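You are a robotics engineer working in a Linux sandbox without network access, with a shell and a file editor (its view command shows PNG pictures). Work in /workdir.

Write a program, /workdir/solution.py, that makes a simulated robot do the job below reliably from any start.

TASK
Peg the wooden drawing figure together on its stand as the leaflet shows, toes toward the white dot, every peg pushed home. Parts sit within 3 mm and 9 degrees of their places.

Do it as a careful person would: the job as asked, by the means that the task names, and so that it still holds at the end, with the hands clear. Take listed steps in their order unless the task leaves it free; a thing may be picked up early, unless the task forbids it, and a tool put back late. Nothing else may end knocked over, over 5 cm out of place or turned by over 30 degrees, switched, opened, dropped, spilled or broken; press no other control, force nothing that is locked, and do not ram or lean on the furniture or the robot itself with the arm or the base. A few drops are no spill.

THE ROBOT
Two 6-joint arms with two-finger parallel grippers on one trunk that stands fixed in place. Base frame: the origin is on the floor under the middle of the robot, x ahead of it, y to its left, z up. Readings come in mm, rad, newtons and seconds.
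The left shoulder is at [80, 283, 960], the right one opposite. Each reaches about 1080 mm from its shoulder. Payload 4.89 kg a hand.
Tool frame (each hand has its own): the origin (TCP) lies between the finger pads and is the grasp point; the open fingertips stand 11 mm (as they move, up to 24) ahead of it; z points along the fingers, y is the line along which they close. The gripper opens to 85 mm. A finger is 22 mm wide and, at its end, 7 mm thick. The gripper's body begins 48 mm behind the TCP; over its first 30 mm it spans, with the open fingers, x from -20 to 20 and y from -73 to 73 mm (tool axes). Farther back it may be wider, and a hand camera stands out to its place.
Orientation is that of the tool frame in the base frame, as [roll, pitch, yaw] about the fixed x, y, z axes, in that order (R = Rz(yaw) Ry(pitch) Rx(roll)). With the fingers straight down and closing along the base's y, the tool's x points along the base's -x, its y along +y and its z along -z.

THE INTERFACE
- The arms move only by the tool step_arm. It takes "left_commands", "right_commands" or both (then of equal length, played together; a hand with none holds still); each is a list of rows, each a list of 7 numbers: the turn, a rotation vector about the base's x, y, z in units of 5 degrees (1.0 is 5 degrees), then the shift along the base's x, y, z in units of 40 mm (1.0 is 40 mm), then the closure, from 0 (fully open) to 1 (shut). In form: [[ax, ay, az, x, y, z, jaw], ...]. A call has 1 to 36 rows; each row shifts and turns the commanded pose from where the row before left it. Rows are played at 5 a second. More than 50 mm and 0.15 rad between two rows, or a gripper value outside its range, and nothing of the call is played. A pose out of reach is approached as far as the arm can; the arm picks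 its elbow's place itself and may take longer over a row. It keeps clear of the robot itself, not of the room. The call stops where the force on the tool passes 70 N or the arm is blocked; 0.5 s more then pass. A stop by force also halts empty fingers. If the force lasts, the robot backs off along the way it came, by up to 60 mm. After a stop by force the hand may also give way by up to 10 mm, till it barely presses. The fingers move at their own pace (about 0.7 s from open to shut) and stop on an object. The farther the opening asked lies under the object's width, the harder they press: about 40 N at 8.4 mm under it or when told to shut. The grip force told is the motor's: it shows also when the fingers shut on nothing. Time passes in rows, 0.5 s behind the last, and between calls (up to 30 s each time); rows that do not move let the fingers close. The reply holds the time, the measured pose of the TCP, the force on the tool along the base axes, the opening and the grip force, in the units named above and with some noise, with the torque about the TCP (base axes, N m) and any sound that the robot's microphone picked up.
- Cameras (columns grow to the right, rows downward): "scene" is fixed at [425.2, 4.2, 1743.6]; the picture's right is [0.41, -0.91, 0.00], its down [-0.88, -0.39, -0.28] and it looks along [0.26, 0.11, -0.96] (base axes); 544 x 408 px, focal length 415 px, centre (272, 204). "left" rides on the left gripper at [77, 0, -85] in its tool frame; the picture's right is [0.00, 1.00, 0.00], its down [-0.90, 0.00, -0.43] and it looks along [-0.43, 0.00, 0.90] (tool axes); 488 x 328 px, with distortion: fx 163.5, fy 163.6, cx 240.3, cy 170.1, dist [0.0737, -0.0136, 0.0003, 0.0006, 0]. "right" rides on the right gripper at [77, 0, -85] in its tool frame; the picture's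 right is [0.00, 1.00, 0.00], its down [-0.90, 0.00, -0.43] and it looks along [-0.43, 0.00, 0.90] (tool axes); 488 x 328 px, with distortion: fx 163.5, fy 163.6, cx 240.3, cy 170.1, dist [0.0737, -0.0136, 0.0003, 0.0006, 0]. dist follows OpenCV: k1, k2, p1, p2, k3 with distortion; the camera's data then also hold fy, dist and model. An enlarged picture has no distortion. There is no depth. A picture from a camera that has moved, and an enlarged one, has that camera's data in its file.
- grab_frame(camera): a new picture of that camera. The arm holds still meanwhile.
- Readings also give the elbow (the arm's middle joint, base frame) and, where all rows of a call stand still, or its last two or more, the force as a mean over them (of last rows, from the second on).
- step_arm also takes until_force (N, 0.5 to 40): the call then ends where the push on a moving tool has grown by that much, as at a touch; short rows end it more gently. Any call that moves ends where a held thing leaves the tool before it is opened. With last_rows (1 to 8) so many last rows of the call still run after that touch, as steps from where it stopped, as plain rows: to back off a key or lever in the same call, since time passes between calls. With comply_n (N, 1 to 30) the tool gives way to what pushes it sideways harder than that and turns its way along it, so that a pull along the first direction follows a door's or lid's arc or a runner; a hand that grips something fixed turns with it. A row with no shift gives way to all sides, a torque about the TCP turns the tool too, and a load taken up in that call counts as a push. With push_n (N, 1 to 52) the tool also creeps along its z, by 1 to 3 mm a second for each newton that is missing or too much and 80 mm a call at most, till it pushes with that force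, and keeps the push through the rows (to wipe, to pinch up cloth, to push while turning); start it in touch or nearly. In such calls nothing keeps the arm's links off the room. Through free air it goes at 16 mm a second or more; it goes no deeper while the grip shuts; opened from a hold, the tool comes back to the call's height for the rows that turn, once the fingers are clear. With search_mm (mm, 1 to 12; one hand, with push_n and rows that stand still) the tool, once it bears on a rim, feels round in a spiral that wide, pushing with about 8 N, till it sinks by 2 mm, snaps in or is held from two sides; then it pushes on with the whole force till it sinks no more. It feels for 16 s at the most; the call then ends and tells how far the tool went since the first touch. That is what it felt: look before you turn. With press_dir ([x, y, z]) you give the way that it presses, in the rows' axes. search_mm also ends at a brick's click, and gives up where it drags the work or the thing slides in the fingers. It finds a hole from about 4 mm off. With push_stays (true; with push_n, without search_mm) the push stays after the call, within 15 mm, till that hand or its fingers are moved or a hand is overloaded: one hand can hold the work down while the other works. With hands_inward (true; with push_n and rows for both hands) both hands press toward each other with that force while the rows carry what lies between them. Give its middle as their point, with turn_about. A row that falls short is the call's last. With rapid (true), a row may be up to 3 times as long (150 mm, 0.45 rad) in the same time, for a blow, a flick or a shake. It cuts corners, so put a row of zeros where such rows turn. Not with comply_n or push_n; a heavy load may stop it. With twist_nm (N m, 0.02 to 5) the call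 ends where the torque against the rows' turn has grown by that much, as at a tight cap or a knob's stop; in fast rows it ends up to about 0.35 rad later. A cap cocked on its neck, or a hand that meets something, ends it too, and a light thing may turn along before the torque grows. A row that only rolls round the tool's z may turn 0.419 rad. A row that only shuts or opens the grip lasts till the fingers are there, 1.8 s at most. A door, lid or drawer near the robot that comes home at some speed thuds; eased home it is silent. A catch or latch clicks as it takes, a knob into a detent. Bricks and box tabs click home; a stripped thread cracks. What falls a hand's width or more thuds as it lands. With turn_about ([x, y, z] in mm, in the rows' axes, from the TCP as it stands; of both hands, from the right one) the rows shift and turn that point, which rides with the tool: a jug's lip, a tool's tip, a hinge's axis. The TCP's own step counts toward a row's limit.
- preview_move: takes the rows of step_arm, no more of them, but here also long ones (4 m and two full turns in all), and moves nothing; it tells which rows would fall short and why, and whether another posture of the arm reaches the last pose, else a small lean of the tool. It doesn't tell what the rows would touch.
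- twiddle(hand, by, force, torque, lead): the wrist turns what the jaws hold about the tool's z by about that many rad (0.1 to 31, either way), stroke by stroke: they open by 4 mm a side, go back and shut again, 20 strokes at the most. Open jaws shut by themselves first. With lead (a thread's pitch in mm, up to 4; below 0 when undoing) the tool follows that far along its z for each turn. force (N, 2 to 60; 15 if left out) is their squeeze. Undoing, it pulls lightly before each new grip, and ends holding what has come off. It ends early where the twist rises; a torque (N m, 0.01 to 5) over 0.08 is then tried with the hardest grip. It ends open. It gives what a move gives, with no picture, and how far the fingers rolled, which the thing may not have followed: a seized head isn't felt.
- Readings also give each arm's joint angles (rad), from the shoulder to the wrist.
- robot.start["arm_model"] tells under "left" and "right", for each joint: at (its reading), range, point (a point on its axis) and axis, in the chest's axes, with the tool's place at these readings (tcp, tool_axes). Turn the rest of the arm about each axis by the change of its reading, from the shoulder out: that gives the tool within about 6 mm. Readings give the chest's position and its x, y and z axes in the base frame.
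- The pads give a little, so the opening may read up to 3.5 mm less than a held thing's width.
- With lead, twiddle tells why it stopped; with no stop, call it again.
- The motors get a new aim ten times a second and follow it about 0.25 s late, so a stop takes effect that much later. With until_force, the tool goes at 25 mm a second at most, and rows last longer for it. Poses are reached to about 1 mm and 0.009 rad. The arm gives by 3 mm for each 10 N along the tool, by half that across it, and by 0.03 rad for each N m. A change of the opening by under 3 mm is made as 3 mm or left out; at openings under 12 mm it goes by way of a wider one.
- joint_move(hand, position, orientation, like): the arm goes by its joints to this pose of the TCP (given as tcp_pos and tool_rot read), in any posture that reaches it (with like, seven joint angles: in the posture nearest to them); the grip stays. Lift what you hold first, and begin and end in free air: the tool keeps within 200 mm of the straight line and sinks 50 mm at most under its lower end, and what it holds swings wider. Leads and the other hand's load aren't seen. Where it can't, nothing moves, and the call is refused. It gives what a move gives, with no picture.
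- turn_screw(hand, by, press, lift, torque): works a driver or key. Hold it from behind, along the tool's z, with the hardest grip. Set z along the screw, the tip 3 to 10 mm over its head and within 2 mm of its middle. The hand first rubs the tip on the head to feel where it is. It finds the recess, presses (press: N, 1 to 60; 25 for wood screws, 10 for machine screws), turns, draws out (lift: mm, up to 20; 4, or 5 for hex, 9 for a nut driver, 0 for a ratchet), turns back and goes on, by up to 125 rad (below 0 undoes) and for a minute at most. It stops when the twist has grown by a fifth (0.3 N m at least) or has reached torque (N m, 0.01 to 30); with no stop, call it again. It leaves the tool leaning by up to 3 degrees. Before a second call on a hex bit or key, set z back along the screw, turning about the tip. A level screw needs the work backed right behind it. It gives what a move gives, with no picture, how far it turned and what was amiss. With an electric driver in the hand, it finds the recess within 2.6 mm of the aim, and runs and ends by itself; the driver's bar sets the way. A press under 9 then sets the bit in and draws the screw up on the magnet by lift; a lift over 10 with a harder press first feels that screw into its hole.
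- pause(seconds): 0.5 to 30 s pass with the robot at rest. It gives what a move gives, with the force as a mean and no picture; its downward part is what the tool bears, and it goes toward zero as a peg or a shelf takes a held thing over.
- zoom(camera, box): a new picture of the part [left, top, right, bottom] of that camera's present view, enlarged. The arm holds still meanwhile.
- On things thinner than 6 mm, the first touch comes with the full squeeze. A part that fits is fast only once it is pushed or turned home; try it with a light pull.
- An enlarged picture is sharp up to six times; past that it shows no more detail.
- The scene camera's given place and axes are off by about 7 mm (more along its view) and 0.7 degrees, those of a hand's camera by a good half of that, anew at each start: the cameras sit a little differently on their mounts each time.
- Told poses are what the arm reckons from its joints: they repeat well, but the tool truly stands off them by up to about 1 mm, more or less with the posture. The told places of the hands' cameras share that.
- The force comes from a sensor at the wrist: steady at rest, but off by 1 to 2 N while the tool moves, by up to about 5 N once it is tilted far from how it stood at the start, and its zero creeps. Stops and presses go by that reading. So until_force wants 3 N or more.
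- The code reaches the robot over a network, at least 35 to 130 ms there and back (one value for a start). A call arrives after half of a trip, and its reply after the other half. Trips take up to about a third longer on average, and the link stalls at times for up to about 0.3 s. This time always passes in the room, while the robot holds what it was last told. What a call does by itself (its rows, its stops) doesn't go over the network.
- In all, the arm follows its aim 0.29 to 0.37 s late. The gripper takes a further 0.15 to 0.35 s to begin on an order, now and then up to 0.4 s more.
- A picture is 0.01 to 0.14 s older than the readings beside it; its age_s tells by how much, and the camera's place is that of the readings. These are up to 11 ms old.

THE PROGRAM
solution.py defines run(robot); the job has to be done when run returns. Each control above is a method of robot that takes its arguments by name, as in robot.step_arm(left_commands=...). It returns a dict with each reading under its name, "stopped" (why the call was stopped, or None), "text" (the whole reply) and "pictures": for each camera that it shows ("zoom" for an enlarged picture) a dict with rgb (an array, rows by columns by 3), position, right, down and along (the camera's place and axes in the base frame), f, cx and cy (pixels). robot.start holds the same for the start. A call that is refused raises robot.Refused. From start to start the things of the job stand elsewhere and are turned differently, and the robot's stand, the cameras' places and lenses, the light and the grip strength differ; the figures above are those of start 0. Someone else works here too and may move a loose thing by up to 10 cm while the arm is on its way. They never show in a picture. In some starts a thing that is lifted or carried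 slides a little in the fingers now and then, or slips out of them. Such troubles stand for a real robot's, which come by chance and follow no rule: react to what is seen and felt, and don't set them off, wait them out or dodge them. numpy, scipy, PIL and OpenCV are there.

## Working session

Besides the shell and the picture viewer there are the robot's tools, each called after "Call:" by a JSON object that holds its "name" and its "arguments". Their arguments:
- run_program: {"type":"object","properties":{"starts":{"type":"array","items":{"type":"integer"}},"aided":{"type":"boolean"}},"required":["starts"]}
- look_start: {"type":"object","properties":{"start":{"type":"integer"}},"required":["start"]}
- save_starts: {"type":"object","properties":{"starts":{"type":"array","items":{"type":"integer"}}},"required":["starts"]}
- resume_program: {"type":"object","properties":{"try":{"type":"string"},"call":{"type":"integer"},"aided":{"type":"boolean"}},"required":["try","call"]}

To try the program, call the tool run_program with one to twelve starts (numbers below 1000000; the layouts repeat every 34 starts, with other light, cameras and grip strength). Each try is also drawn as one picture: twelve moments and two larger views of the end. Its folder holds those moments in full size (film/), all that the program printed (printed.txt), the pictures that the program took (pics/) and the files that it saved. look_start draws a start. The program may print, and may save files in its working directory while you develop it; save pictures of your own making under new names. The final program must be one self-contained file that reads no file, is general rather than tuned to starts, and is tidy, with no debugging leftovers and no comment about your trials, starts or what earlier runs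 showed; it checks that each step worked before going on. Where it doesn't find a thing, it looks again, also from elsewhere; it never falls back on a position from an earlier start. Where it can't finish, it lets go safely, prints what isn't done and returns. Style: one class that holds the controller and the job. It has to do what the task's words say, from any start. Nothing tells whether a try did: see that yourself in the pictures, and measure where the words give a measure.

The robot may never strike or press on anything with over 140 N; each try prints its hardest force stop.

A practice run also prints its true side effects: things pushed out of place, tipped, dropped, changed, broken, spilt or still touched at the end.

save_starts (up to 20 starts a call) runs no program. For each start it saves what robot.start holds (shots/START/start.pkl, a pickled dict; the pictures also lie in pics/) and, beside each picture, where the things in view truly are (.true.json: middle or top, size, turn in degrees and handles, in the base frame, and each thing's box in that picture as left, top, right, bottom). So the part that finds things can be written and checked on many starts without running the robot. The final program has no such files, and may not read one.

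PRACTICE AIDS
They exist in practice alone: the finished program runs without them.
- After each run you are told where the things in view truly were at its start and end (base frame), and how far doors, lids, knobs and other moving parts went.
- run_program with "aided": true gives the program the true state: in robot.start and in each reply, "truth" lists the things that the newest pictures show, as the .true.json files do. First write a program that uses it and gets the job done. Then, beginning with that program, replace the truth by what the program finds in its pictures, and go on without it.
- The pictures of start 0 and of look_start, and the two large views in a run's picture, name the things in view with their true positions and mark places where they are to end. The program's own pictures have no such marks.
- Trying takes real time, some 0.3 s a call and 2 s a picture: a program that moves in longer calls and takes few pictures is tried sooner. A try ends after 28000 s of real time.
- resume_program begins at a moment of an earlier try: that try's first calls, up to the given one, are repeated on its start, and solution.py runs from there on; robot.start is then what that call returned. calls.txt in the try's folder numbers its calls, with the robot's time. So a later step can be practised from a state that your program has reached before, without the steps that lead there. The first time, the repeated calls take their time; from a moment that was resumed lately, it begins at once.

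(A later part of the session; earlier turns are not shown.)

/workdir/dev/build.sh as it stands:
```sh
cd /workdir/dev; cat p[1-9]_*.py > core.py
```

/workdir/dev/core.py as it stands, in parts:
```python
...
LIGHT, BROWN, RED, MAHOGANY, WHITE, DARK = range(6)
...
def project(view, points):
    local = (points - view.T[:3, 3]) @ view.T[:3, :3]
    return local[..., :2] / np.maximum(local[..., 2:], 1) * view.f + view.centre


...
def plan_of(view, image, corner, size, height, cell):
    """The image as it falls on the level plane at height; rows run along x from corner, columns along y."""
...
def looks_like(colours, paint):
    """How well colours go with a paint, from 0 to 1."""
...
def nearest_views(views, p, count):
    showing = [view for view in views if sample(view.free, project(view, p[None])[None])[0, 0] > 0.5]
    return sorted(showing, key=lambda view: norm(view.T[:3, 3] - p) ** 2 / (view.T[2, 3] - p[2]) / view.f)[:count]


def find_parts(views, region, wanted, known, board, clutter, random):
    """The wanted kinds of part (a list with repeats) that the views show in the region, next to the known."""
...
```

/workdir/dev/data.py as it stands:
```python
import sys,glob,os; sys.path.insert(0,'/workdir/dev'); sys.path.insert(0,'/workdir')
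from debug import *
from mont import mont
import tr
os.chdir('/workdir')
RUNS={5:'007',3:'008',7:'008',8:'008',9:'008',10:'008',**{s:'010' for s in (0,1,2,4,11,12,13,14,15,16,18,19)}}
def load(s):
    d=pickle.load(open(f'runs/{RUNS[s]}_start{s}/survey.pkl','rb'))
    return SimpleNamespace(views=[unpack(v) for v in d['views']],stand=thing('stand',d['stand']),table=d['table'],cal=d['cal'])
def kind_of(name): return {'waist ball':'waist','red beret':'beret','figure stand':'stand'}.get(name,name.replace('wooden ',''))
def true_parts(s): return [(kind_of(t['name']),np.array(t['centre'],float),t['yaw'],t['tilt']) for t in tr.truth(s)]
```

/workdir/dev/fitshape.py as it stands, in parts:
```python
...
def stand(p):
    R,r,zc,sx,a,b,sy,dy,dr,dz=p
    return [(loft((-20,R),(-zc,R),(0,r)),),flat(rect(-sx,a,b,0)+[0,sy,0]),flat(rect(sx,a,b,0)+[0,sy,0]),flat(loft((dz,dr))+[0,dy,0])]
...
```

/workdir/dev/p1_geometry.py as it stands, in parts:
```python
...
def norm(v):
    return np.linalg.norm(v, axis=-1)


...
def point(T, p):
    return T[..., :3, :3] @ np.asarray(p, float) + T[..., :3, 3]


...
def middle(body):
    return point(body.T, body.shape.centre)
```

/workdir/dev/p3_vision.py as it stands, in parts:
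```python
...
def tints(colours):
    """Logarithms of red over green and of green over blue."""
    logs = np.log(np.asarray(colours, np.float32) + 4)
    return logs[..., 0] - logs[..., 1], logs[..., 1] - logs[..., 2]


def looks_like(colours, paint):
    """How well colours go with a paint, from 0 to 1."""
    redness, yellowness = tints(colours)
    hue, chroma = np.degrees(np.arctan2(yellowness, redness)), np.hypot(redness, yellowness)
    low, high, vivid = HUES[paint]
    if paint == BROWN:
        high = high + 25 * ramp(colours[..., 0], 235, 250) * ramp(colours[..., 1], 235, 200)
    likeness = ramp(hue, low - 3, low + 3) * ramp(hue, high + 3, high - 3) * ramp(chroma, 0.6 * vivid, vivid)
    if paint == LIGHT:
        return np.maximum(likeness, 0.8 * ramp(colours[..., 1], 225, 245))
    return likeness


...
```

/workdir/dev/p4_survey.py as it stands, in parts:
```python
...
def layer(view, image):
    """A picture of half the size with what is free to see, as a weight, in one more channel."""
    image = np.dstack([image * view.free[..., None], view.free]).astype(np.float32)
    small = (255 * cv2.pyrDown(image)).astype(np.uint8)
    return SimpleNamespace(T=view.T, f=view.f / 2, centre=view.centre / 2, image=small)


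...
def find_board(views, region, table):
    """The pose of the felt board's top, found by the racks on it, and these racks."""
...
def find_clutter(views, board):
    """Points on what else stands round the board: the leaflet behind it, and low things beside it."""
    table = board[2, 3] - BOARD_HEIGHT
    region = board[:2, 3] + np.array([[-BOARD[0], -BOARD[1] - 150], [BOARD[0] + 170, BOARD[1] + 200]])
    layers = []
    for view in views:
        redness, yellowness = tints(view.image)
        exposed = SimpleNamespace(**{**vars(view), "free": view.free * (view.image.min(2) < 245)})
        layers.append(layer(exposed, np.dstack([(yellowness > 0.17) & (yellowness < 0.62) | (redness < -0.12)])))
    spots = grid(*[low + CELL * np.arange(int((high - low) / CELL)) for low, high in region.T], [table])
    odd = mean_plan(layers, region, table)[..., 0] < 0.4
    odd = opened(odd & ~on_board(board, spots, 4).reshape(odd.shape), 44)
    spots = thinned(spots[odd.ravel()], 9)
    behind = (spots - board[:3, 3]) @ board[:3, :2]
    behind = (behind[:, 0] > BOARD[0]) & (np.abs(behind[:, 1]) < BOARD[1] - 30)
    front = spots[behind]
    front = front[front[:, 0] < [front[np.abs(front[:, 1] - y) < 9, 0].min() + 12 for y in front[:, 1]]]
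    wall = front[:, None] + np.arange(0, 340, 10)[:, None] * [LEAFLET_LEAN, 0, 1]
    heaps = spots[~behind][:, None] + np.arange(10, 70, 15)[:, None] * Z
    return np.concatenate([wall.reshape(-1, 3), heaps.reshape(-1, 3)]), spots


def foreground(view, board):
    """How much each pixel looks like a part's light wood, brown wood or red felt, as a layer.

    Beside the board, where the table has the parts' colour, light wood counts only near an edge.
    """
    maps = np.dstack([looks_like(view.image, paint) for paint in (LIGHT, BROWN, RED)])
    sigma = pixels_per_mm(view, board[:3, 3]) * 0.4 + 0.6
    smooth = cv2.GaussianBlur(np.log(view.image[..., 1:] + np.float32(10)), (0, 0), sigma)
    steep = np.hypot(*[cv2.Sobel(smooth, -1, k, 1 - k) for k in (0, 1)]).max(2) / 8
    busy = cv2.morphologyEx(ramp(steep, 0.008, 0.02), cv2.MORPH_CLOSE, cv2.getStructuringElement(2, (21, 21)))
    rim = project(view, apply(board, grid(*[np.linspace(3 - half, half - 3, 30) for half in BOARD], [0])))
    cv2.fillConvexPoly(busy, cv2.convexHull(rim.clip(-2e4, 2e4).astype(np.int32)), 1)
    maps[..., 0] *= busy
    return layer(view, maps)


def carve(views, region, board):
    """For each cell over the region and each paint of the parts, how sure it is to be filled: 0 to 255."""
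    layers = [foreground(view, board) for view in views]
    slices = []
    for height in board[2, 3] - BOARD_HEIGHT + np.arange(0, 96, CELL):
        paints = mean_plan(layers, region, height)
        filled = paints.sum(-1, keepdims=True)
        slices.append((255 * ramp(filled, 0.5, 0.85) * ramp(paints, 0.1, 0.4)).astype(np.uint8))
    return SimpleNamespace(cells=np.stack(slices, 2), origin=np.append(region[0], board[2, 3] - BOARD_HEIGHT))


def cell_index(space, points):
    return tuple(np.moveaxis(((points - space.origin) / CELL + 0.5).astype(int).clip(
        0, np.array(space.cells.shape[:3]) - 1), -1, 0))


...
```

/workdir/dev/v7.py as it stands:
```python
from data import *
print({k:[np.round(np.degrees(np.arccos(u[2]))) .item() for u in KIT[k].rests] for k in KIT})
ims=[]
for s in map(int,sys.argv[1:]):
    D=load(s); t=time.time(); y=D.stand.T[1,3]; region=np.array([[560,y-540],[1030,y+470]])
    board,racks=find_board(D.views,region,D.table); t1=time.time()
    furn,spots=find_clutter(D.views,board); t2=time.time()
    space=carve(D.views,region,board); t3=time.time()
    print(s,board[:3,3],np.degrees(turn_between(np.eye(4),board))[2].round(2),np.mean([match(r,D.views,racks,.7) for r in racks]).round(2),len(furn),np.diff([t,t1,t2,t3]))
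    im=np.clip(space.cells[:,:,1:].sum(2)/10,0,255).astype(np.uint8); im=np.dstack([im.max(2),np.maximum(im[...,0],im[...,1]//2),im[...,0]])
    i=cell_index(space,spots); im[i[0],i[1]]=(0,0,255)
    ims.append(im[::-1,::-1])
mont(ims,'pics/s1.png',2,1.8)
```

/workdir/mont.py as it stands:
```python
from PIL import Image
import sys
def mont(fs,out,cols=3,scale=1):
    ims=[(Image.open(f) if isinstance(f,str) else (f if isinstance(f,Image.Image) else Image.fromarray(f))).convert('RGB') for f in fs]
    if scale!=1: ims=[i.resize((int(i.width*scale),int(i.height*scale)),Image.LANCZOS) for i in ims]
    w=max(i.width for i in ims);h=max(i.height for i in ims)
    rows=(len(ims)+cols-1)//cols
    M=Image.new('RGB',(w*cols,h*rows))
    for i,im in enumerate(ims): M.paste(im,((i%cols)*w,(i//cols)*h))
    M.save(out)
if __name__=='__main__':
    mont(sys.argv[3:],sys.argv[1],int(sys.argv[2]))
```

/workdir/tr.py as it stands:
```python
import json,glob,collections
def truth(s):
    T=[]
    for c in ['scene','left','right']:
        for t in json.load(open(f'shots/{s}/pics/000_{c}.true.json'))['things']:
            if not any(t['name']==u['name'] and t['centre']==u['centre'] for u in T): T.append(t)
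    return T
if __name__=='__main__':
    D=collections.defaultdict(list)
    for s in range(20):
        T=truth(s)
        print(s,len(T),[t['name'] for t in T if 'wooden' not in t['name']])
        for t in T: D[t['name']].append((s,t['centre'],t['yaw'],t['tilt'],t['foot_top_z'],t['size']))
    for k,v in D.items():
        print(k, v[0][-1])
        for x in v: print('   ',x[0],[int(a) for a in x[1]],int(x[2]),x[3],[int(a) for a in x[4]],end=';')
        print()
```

View /workdir/pics/s1.png

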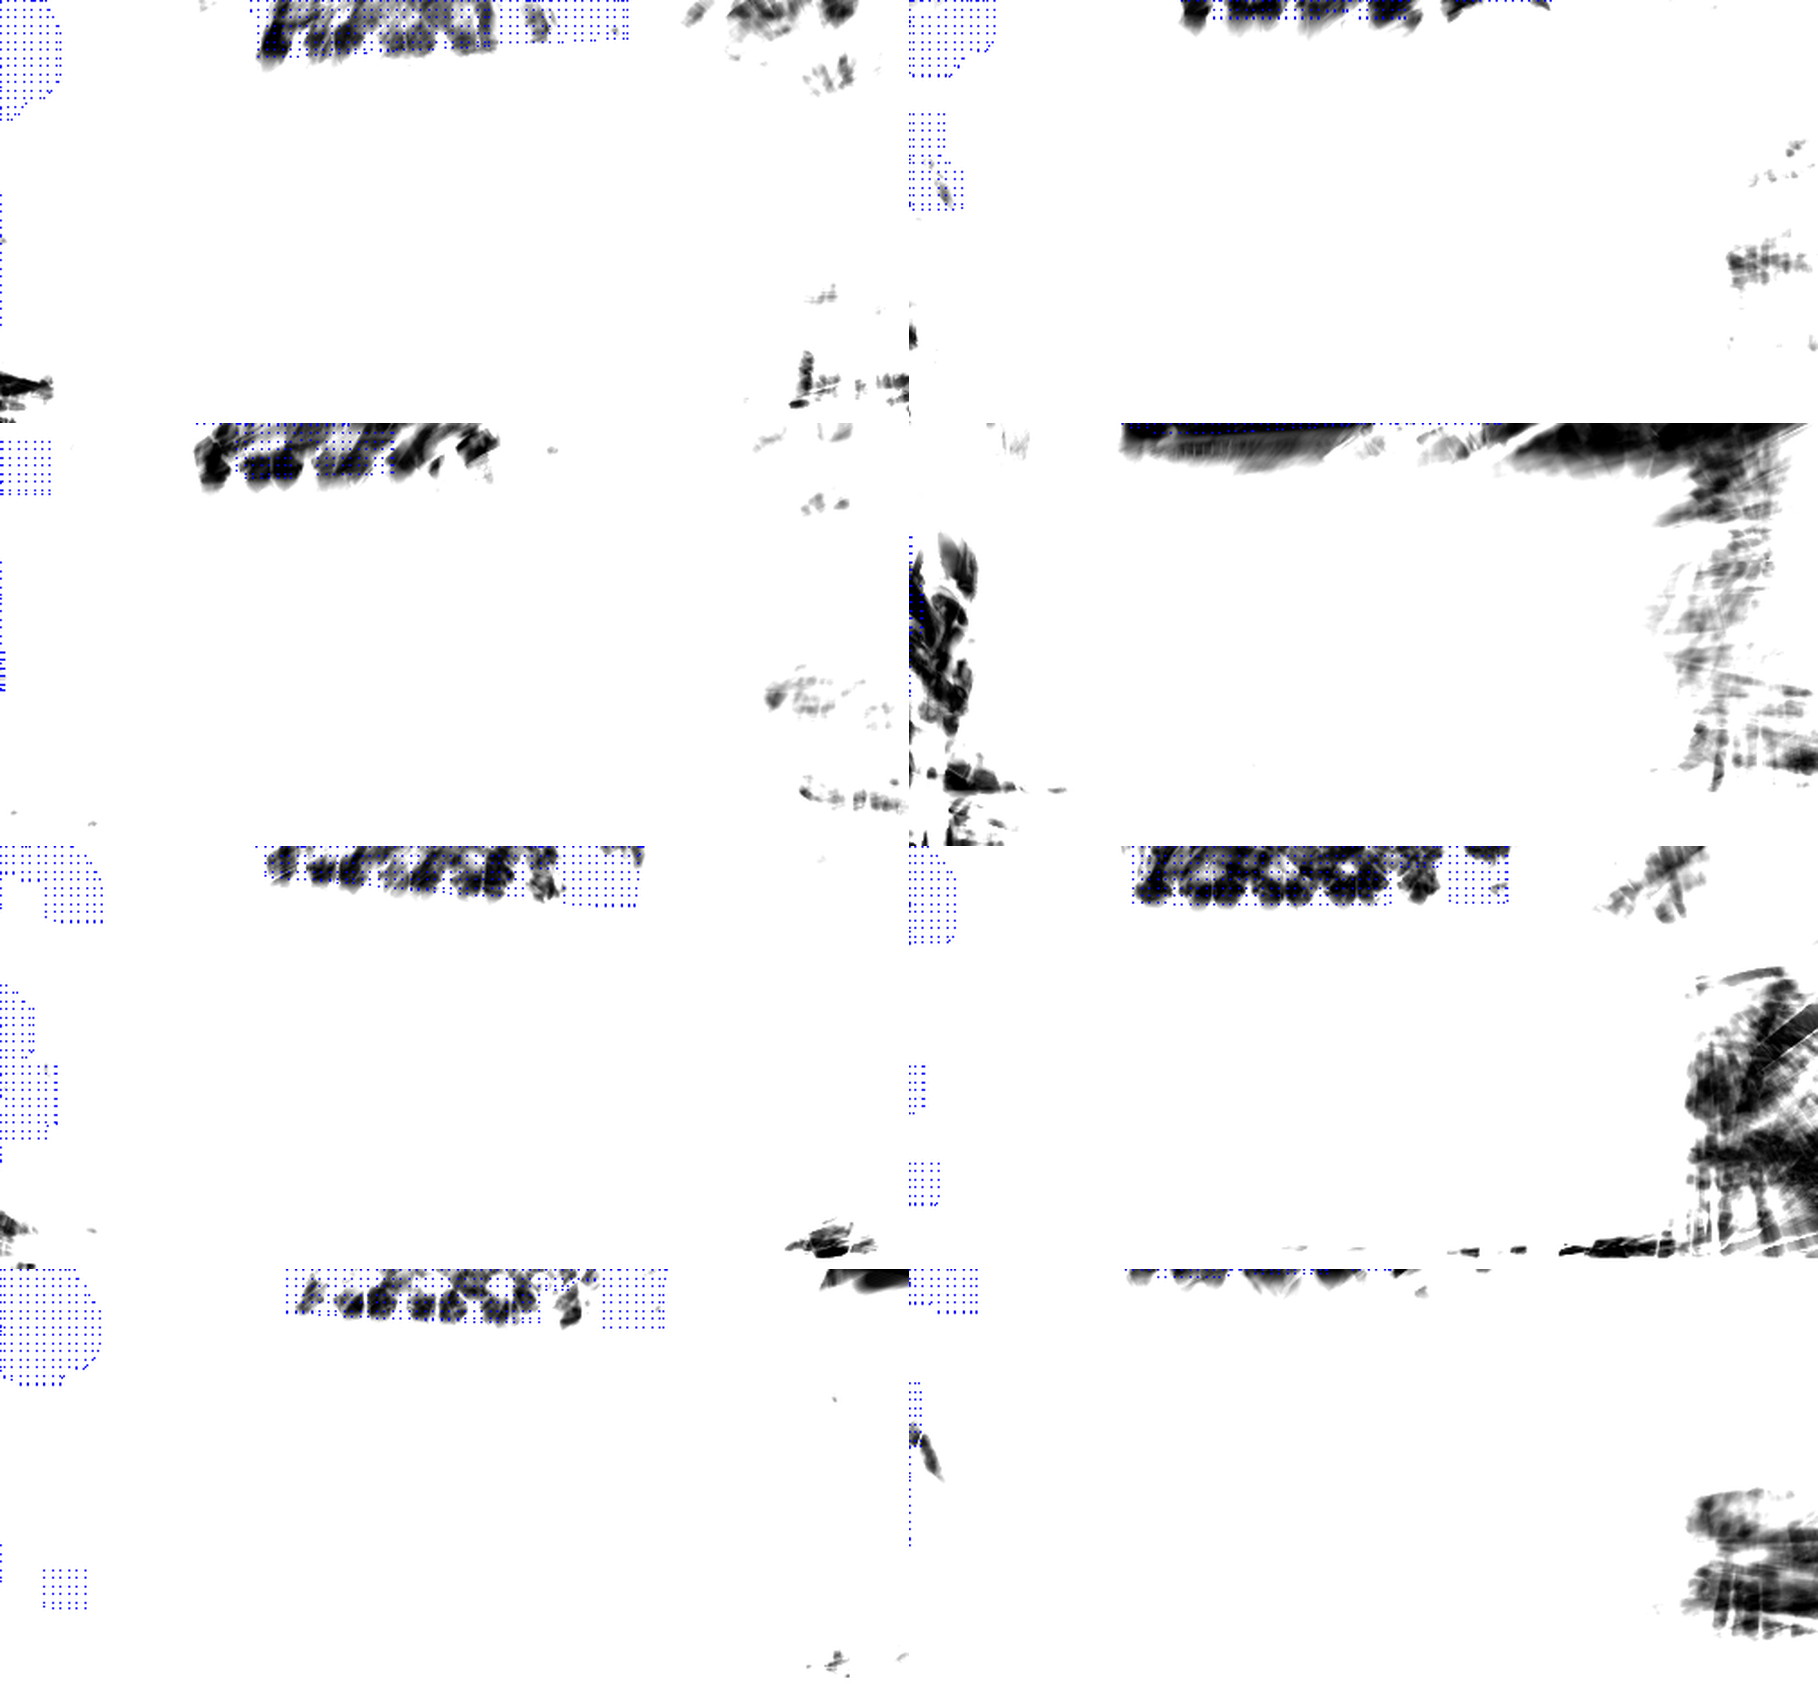

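```bash
cd /workdir && python - <<'E'
p='dev/p3_vision.py'; s=open(p).read()
s=s.replace('''    redness, yellowness = tints(colours)
    hue,''','''    colours = np.asarray(colours, np.float32)
    redness, yellowness = tints(colours)
    hue,''')
open(p,'w').write(s)
E
sh dev/build.sh; python dev/v7.py 1 11 16 13 7 8 5 14 >/dev/null
```

```text
(no output)
```

View /workdir/pics/s1.png

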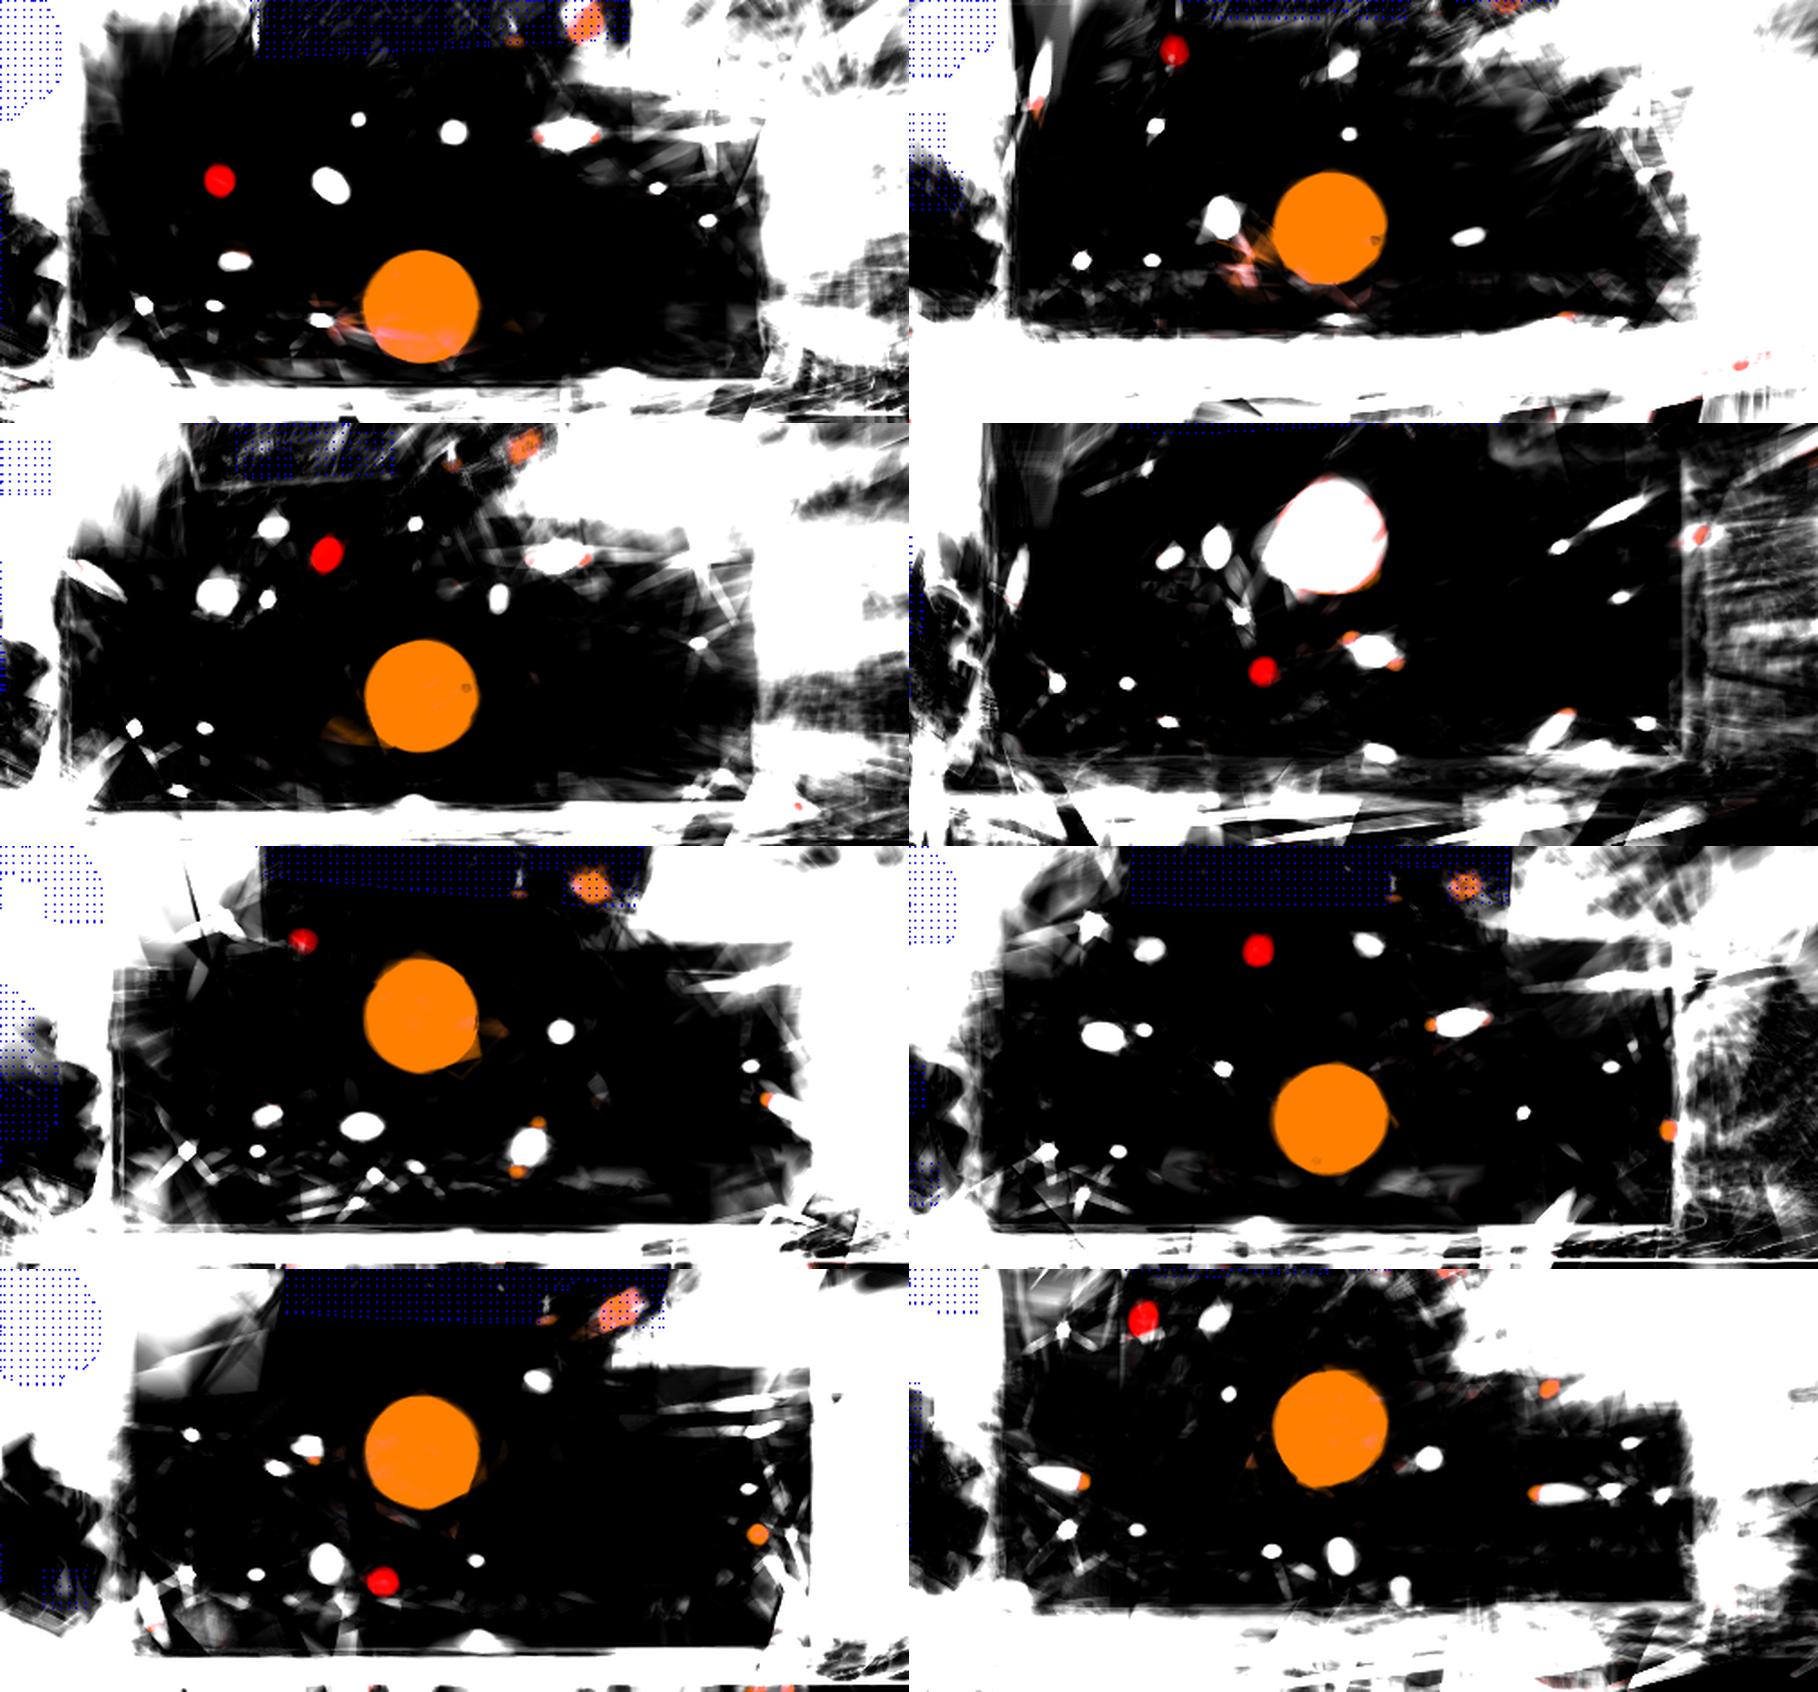

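```bash
cd /workdir && cat > dev/v8.py <<'E'
from data import *
ims=[]
for s,c in [(1,(750,-377,739)),(11,(656,-197,750)),(16,(589,-395,739)),(14,(900,-400,739))]:
    D=load(s); c=np.array(c,float)
    for v in nearest_views(D.views,c,2):
        p=project(v,c[None])[0].astype(int); x0,y0=max(p[0]-150,0),max(p[1]-110,0)
        im=v.image[y0:y0+220,x0:x0+300]; L=np.log(v.image.astype(np.float32)+10)
        out=[im]
        sm=cv2.GaussianBlur(L,(0,0),1.5)
        st=np.hypot(*[cv2.Sobel(sm,-1,k,1-k) for k in (0,1)]).max(2)/8
        out.append(cv2.applyColorMap((st[y0:y0+220,x0:x0+300]/.05*255).clip(0,255).astype(np.uint8),cv2.COLORMAP_JET)[...,::-1])
        m=looks_like(v.image,LIGHT)
        W=lambda a:cv2.resize(cv2.GaussianBlur(cv2.resize(a,None,fx=.125,fy=.125,interpolation=cv2.INTER_AREA),(0,0),4),a.shape[1::-1])
        m=m*(st<.012)
        B=W(L*m[...,None])/(W(m)[...,None]+1e-4); d=sm-B
        a=np.maximum(abs(d.mean(2))/2,abs(d[...,1]-d[...,2]))
        out.append(cv2.applyColorMap((a[y0:y0+220,x0:x0+300]/.12*255).clip(0,255).astype(np.uint8),cv2.COLORMAP_JET)[...,::-1])
        ims+=out
mont(ims,'pics/s1.png',6)
E
python dev/v8.py
```

```text
(no output)
```

View /workdir/pics/s1.png

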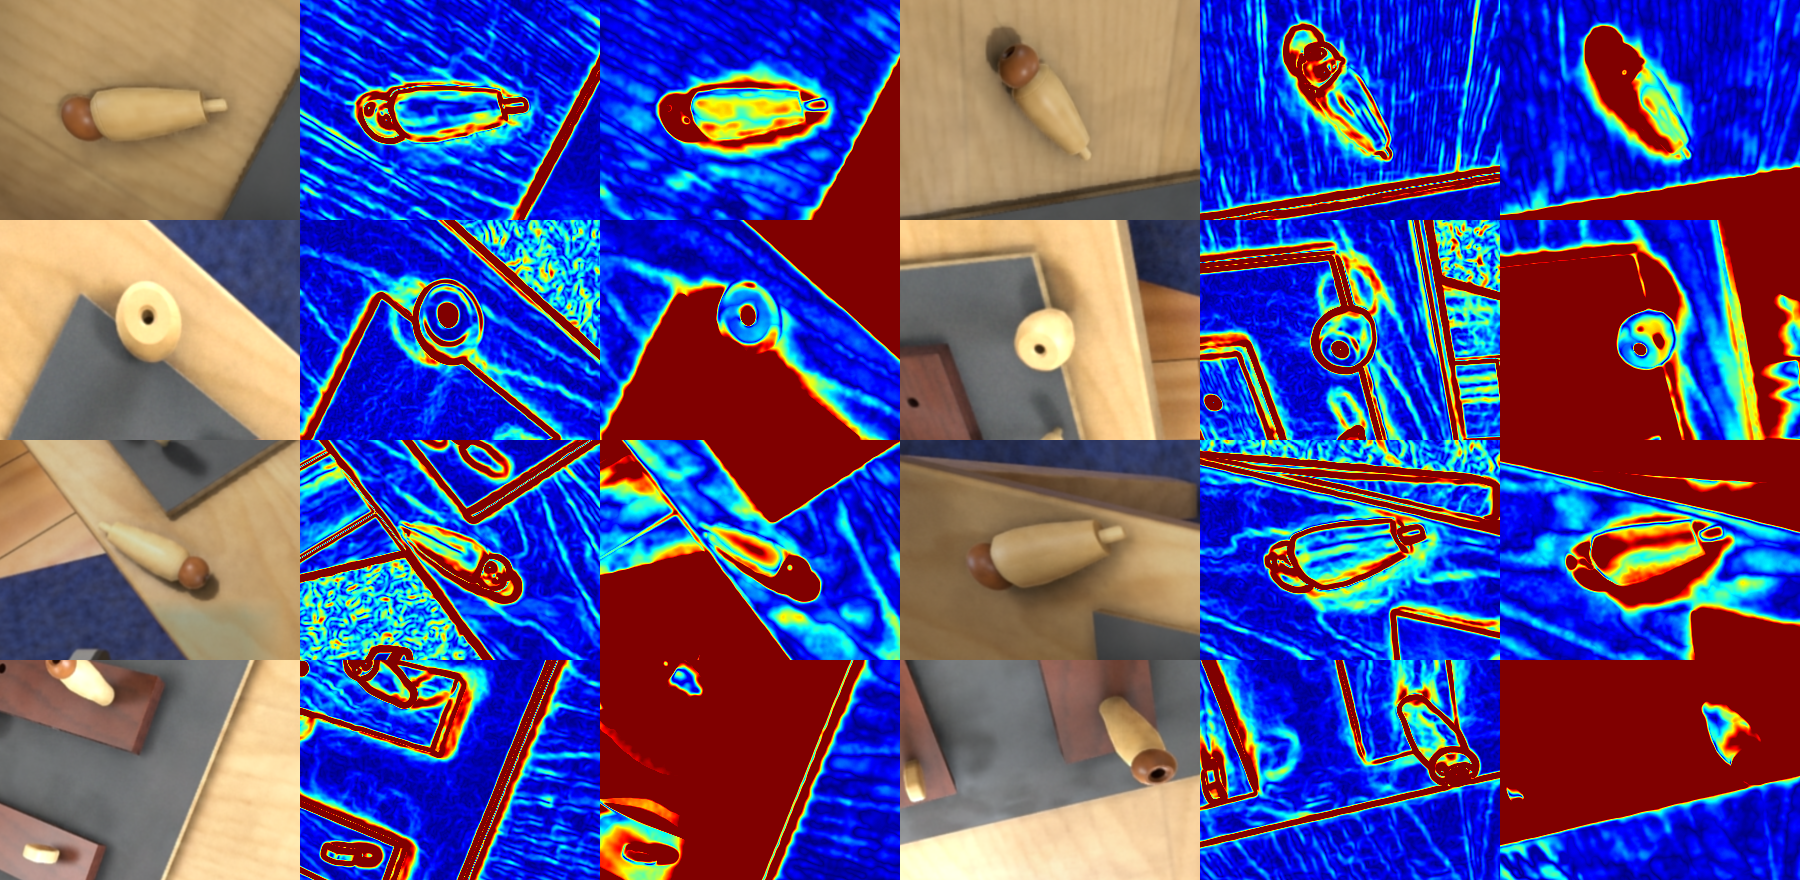

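```bash
cd /workdir && python - <<'E'
p='dev/p4_survey.py'; s=open(p).read()
a=s.index('def foreground'); b=s.index('def carve')
s=s[:a]+'''def foreground(view, board):
    """How much each pixel looks like a part's light wood, brown wood or red felt, as a layer.

    The bare table has the colour of the light wood; it is told by being a wide area with no edge in it.
    """
    maps = np.dstack([looks_like(view.image, paint) for paint in (LIGHT, BROWN, RED)])
    scale = view.f / 1.1 / (view.T[2, 3] - board[2, 3])
    logs = cv2.GaussianBlur(np.log(view.image + np.float32(10)), (0, 0), 0.6 + 0.5 * scale)
    steep = np.hypot(*[cv2.Sobel(logs, -1, k, 1 - k) for k in (0, 1)]).max(2) / 8 * scale
    inland = cv2.distanceTransform(((steep < 0.035) & (maps.max(2) > 0.1)).astype(np.uint8), cv2.DIST_L2, 3)
    _, labels, sizes, _ = cv2.connectedComponentsWithStats((inland > 2.5 * scale).astype(np.uint8))
    wide = (sizes[:, 4] > 1500 * scale ** 2)[labels] & (labels > 0)
    maps *= (cv2.distanceTransform((~wide).astype(np.uint8), cv2.DIST_L2, 3) > 4.5 * scale)[..., None]
    return layer(view, maps)


'''+s[b:]
s=s.replace("(yellowness < 0.62)","(yellowness < 0.55)").replace("reshape(odd.shape), 44)","reshape(odd.shape), 30)").replace("[..., 0] < 0.4\n    odd","[..., 0] < 0.5\n    odd")
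open(p,'w').write(s)
E
sh dev/build.sh; cat > dev/v7.py <<'E'
from data import *
import warnings; warnings.simplefilter('ignore')
ims=[]
for s in map(int,sys.argv[1:]):
    D=load(s); t=time.time(); y=D.stand.T[1,3]; region=np.array([[560,y-540],[1030,y+470]])
    board,racks=find_board(D.views,region,D.table); t1=time.time()
    region=board[:2,3]+[[-220,-520],[330,520]]
    furn,spots=find_clutter(D.views,board); t2=time.time()
    space=carve(D.views,region,board); t3=time.time()
    im=np.clip(space.cells[:,:,1:].sum(2)/12,0,255).astype(np.uint8); im=np.dstack([im.max(2),np.maximum(im[...,0],im[...,1]//2),im[...,0]])
    P=[]
    for v in D.views:
        p=plan_of(v,v.image,region[0],im.shape,D.table,2.).astype(np.float32); p[plan_of(v,v.free,region[0],im.shape,D.table,2.)==0]=np.nan; P.append(p)
    m=np.nan_to_num(np.nanmedian(P,0)).astype(np.uint8)
    i=cell_index(space,spots); m[i[0],i[1]]=(0,0,255);im[i[0],i[1]]=(0,0,255)
    ims+=[im[::-1,::-1],m[::-1,::-1]]
mont(ims,'pics/s1.png',4,1)
E
python dev/v7.py 1 11 16 13 7 8 5 14 0 19
```

```text
(no output)
```

View /workdir/pics/s1.png

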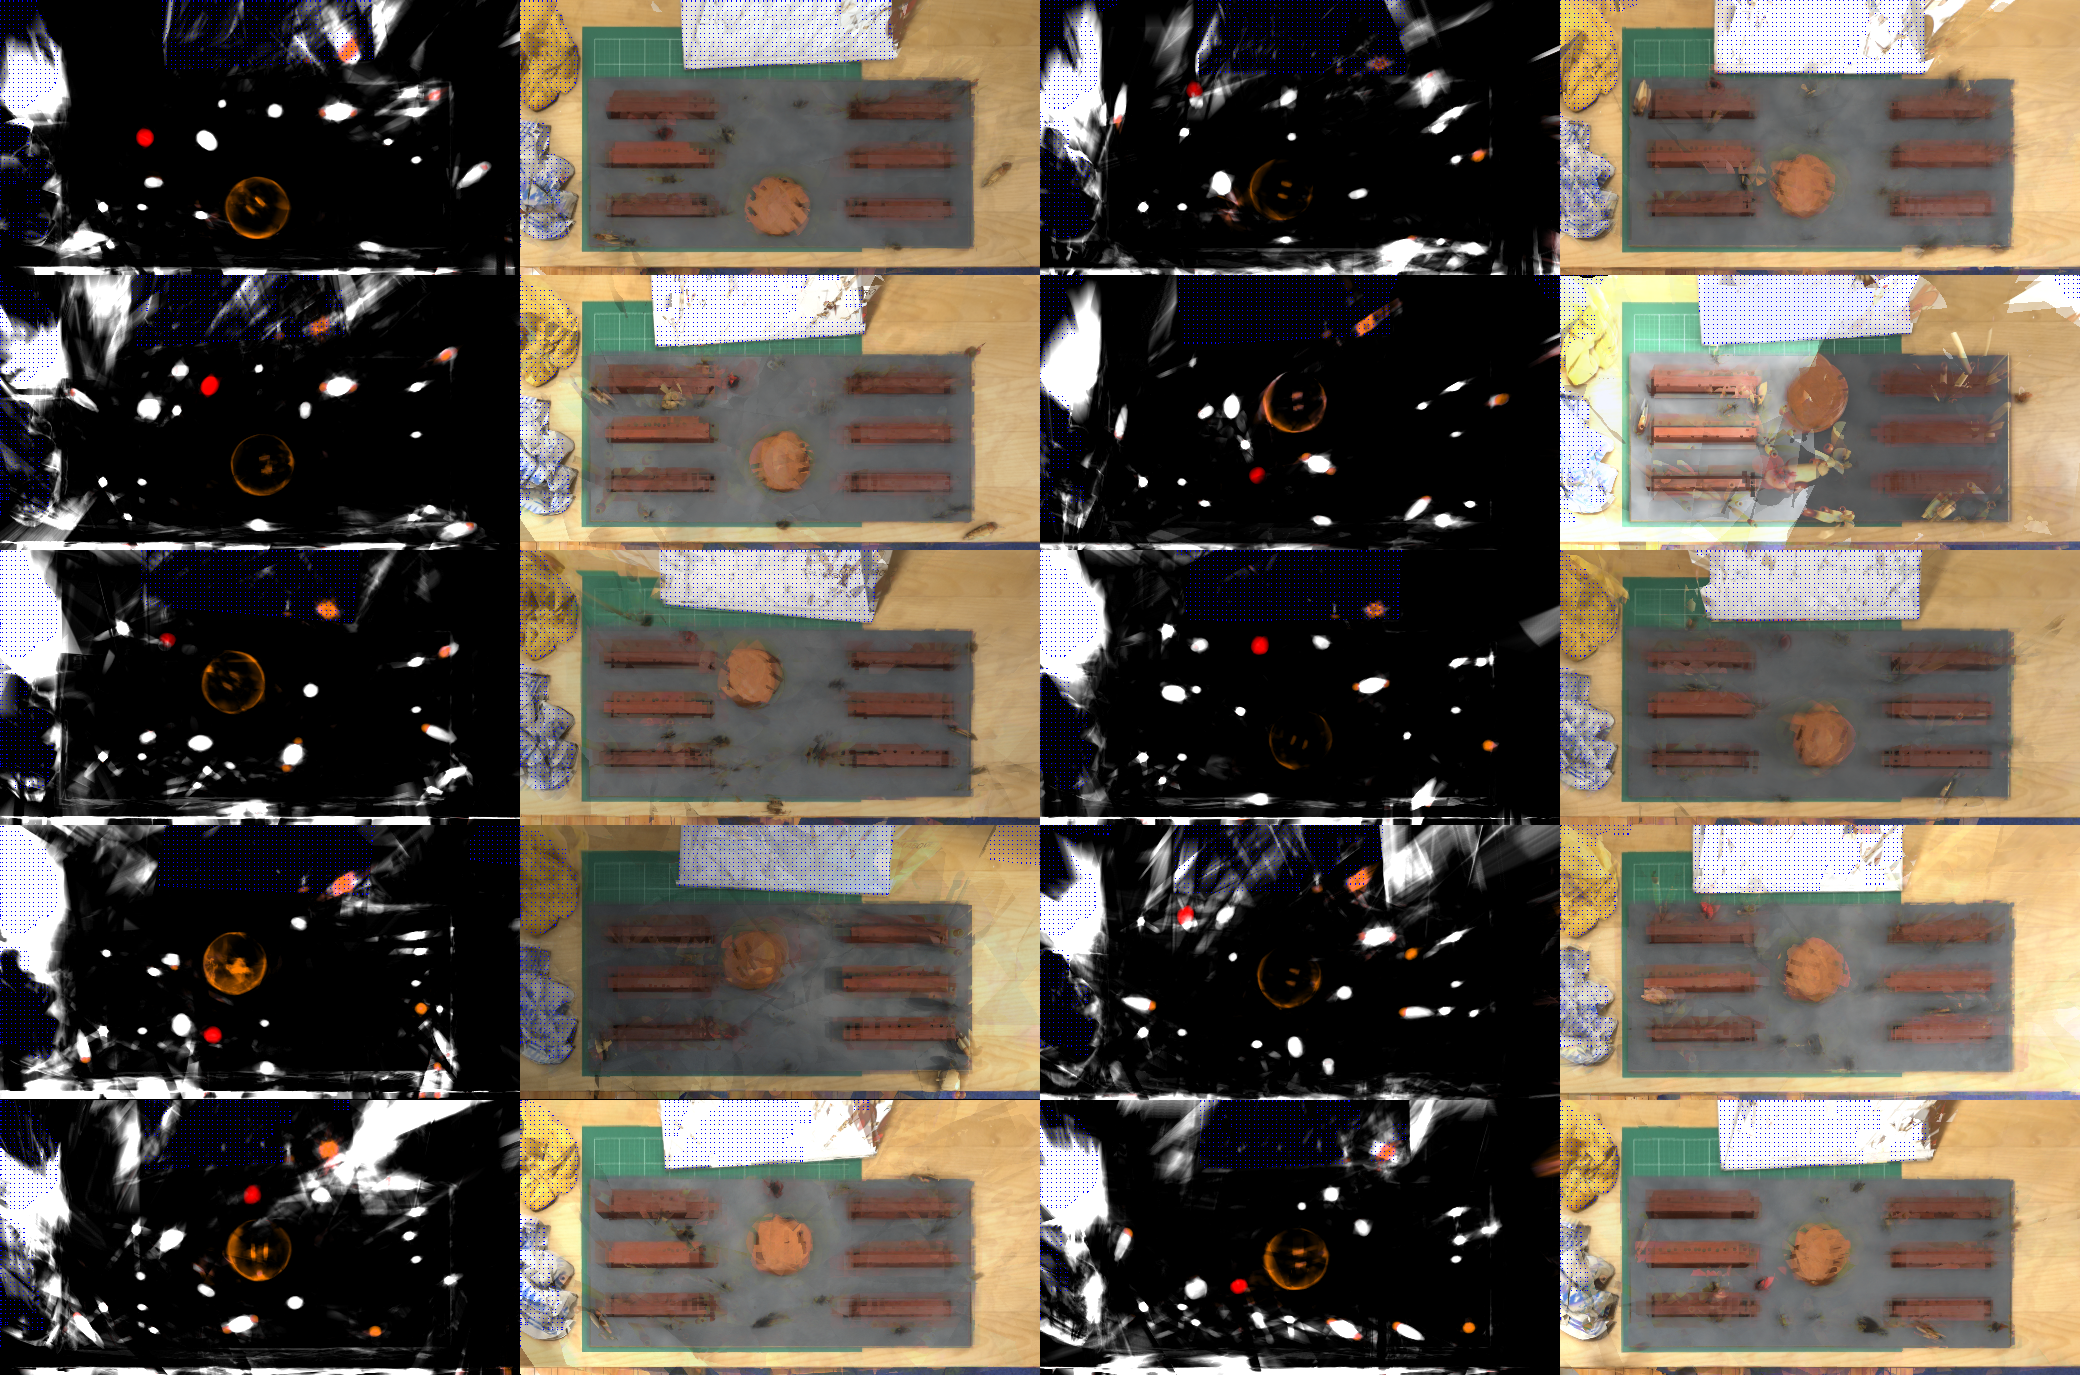

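```bash
cd /workdir && cat > dev/t_find.py <<'E'
from data import *
WANT=[k for k,n,_ in STEPS for _ in range(n)]
for s in map(int,sys.argv[1:]):
    D=load(s); t=time.time(); y=D.stand.T[1,3]; region=np.array([[560,y-540],[1030,y+470]])
    board,racks=find_board(D.views,region,D.table)
    furn,spots=find_clutter(D.views,board)
    region=board[:2,3]+[[-205,-500],[215,430]]
    parts,found=find_parts(D.views,region,WANT,[D.stand]+racks,board,spots,np.random.default_rng(0))
    pickle.dump((board,[(p.kind,p.T,p.match) for p in parts]),open(f'pics/found{s}.pkl','wb'))
    msg=[]
    def mid(p): c=np.concatenate([q.points for q in p.shape.pieces]); return point(p.T,(c.min(0)+c.max(0))/2)
    for k,c,yaw,tilt in true_parts(s):
        if k=='stand': continue
        ps=[p for p in parts if p.kind==k]; p=min(ps,key=lambda p:norm(mid(p)-c)) if ps else None
        if p is None: msg.append(f'NO {k} {c} t{tilt}'); continue
        ti=np.degrees(np.arccos(p.T[2,2]))
        if norm(mid(p)-c)>2.5 or abs(ti-tilt)>5: msg.append(f'BAD {k} {c} t{tilt}: d{mid(p)-c} t{ti:.0f} m{p.match:.2f}')
    print(s,f'{time.time()-t:.0f}s',len(parts),'low',[(p.kind,round(float(p.match),2)) for p in sorted(parts,key=lambda p:p.match)[:3]],'extra',[(p.kind,round(float(p.match),2),middle(p).round().tolist()) for p in found if not any(p is q for q in parts)],*msg,sep=' ',flush=True)
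E
(python dev/t_find.py 0 1 2 3 4 5 7 8 9 > /tmp/a.txt 2>&1 & python dev/t_find.py 10 11 12 13 14 15 16 18 19 > /tmp/b.txt 2>&1; wait); cat /tmp/a.txt /tmp/b.txt
```

```text
Still running in the background as job /tmp/bash_jobs.1000/d8eb59f3859b (pid 2846).
```

```bash
cat /tmp/a.txt /tmp/b.txt; ps aux | grep t_find | head -4
```

```text
0 433s 18 low [('chest', 0.63), ('neck', 0.65), ('forearm', 0.68)] extra [] BAD beret [915. 164. 749.] t0: d[0.21 1.3  2.74] t2 m0.70
1 241s 17 low [('hand', 0.52), ('waist', 0.59), ('chest', 0.64)] extra [] BAD beret [829. 279. 749.] t0: d[-0.64 -0.36  2.45] t1 m0.73
10 284s 17 low [('upper arm', 0.53), ('forearm', 0.53), ('chest', 0.53)] extra [] NO waist [ 948. -212.  744.] t0 BAD beret [914. 255. 749.] t0: d[-0.2  -0.03  2.29] t5 m0.58
agent     2996  0.0  0.0   4320  2684 ?        S    21:30   0:00 grep t_find
```

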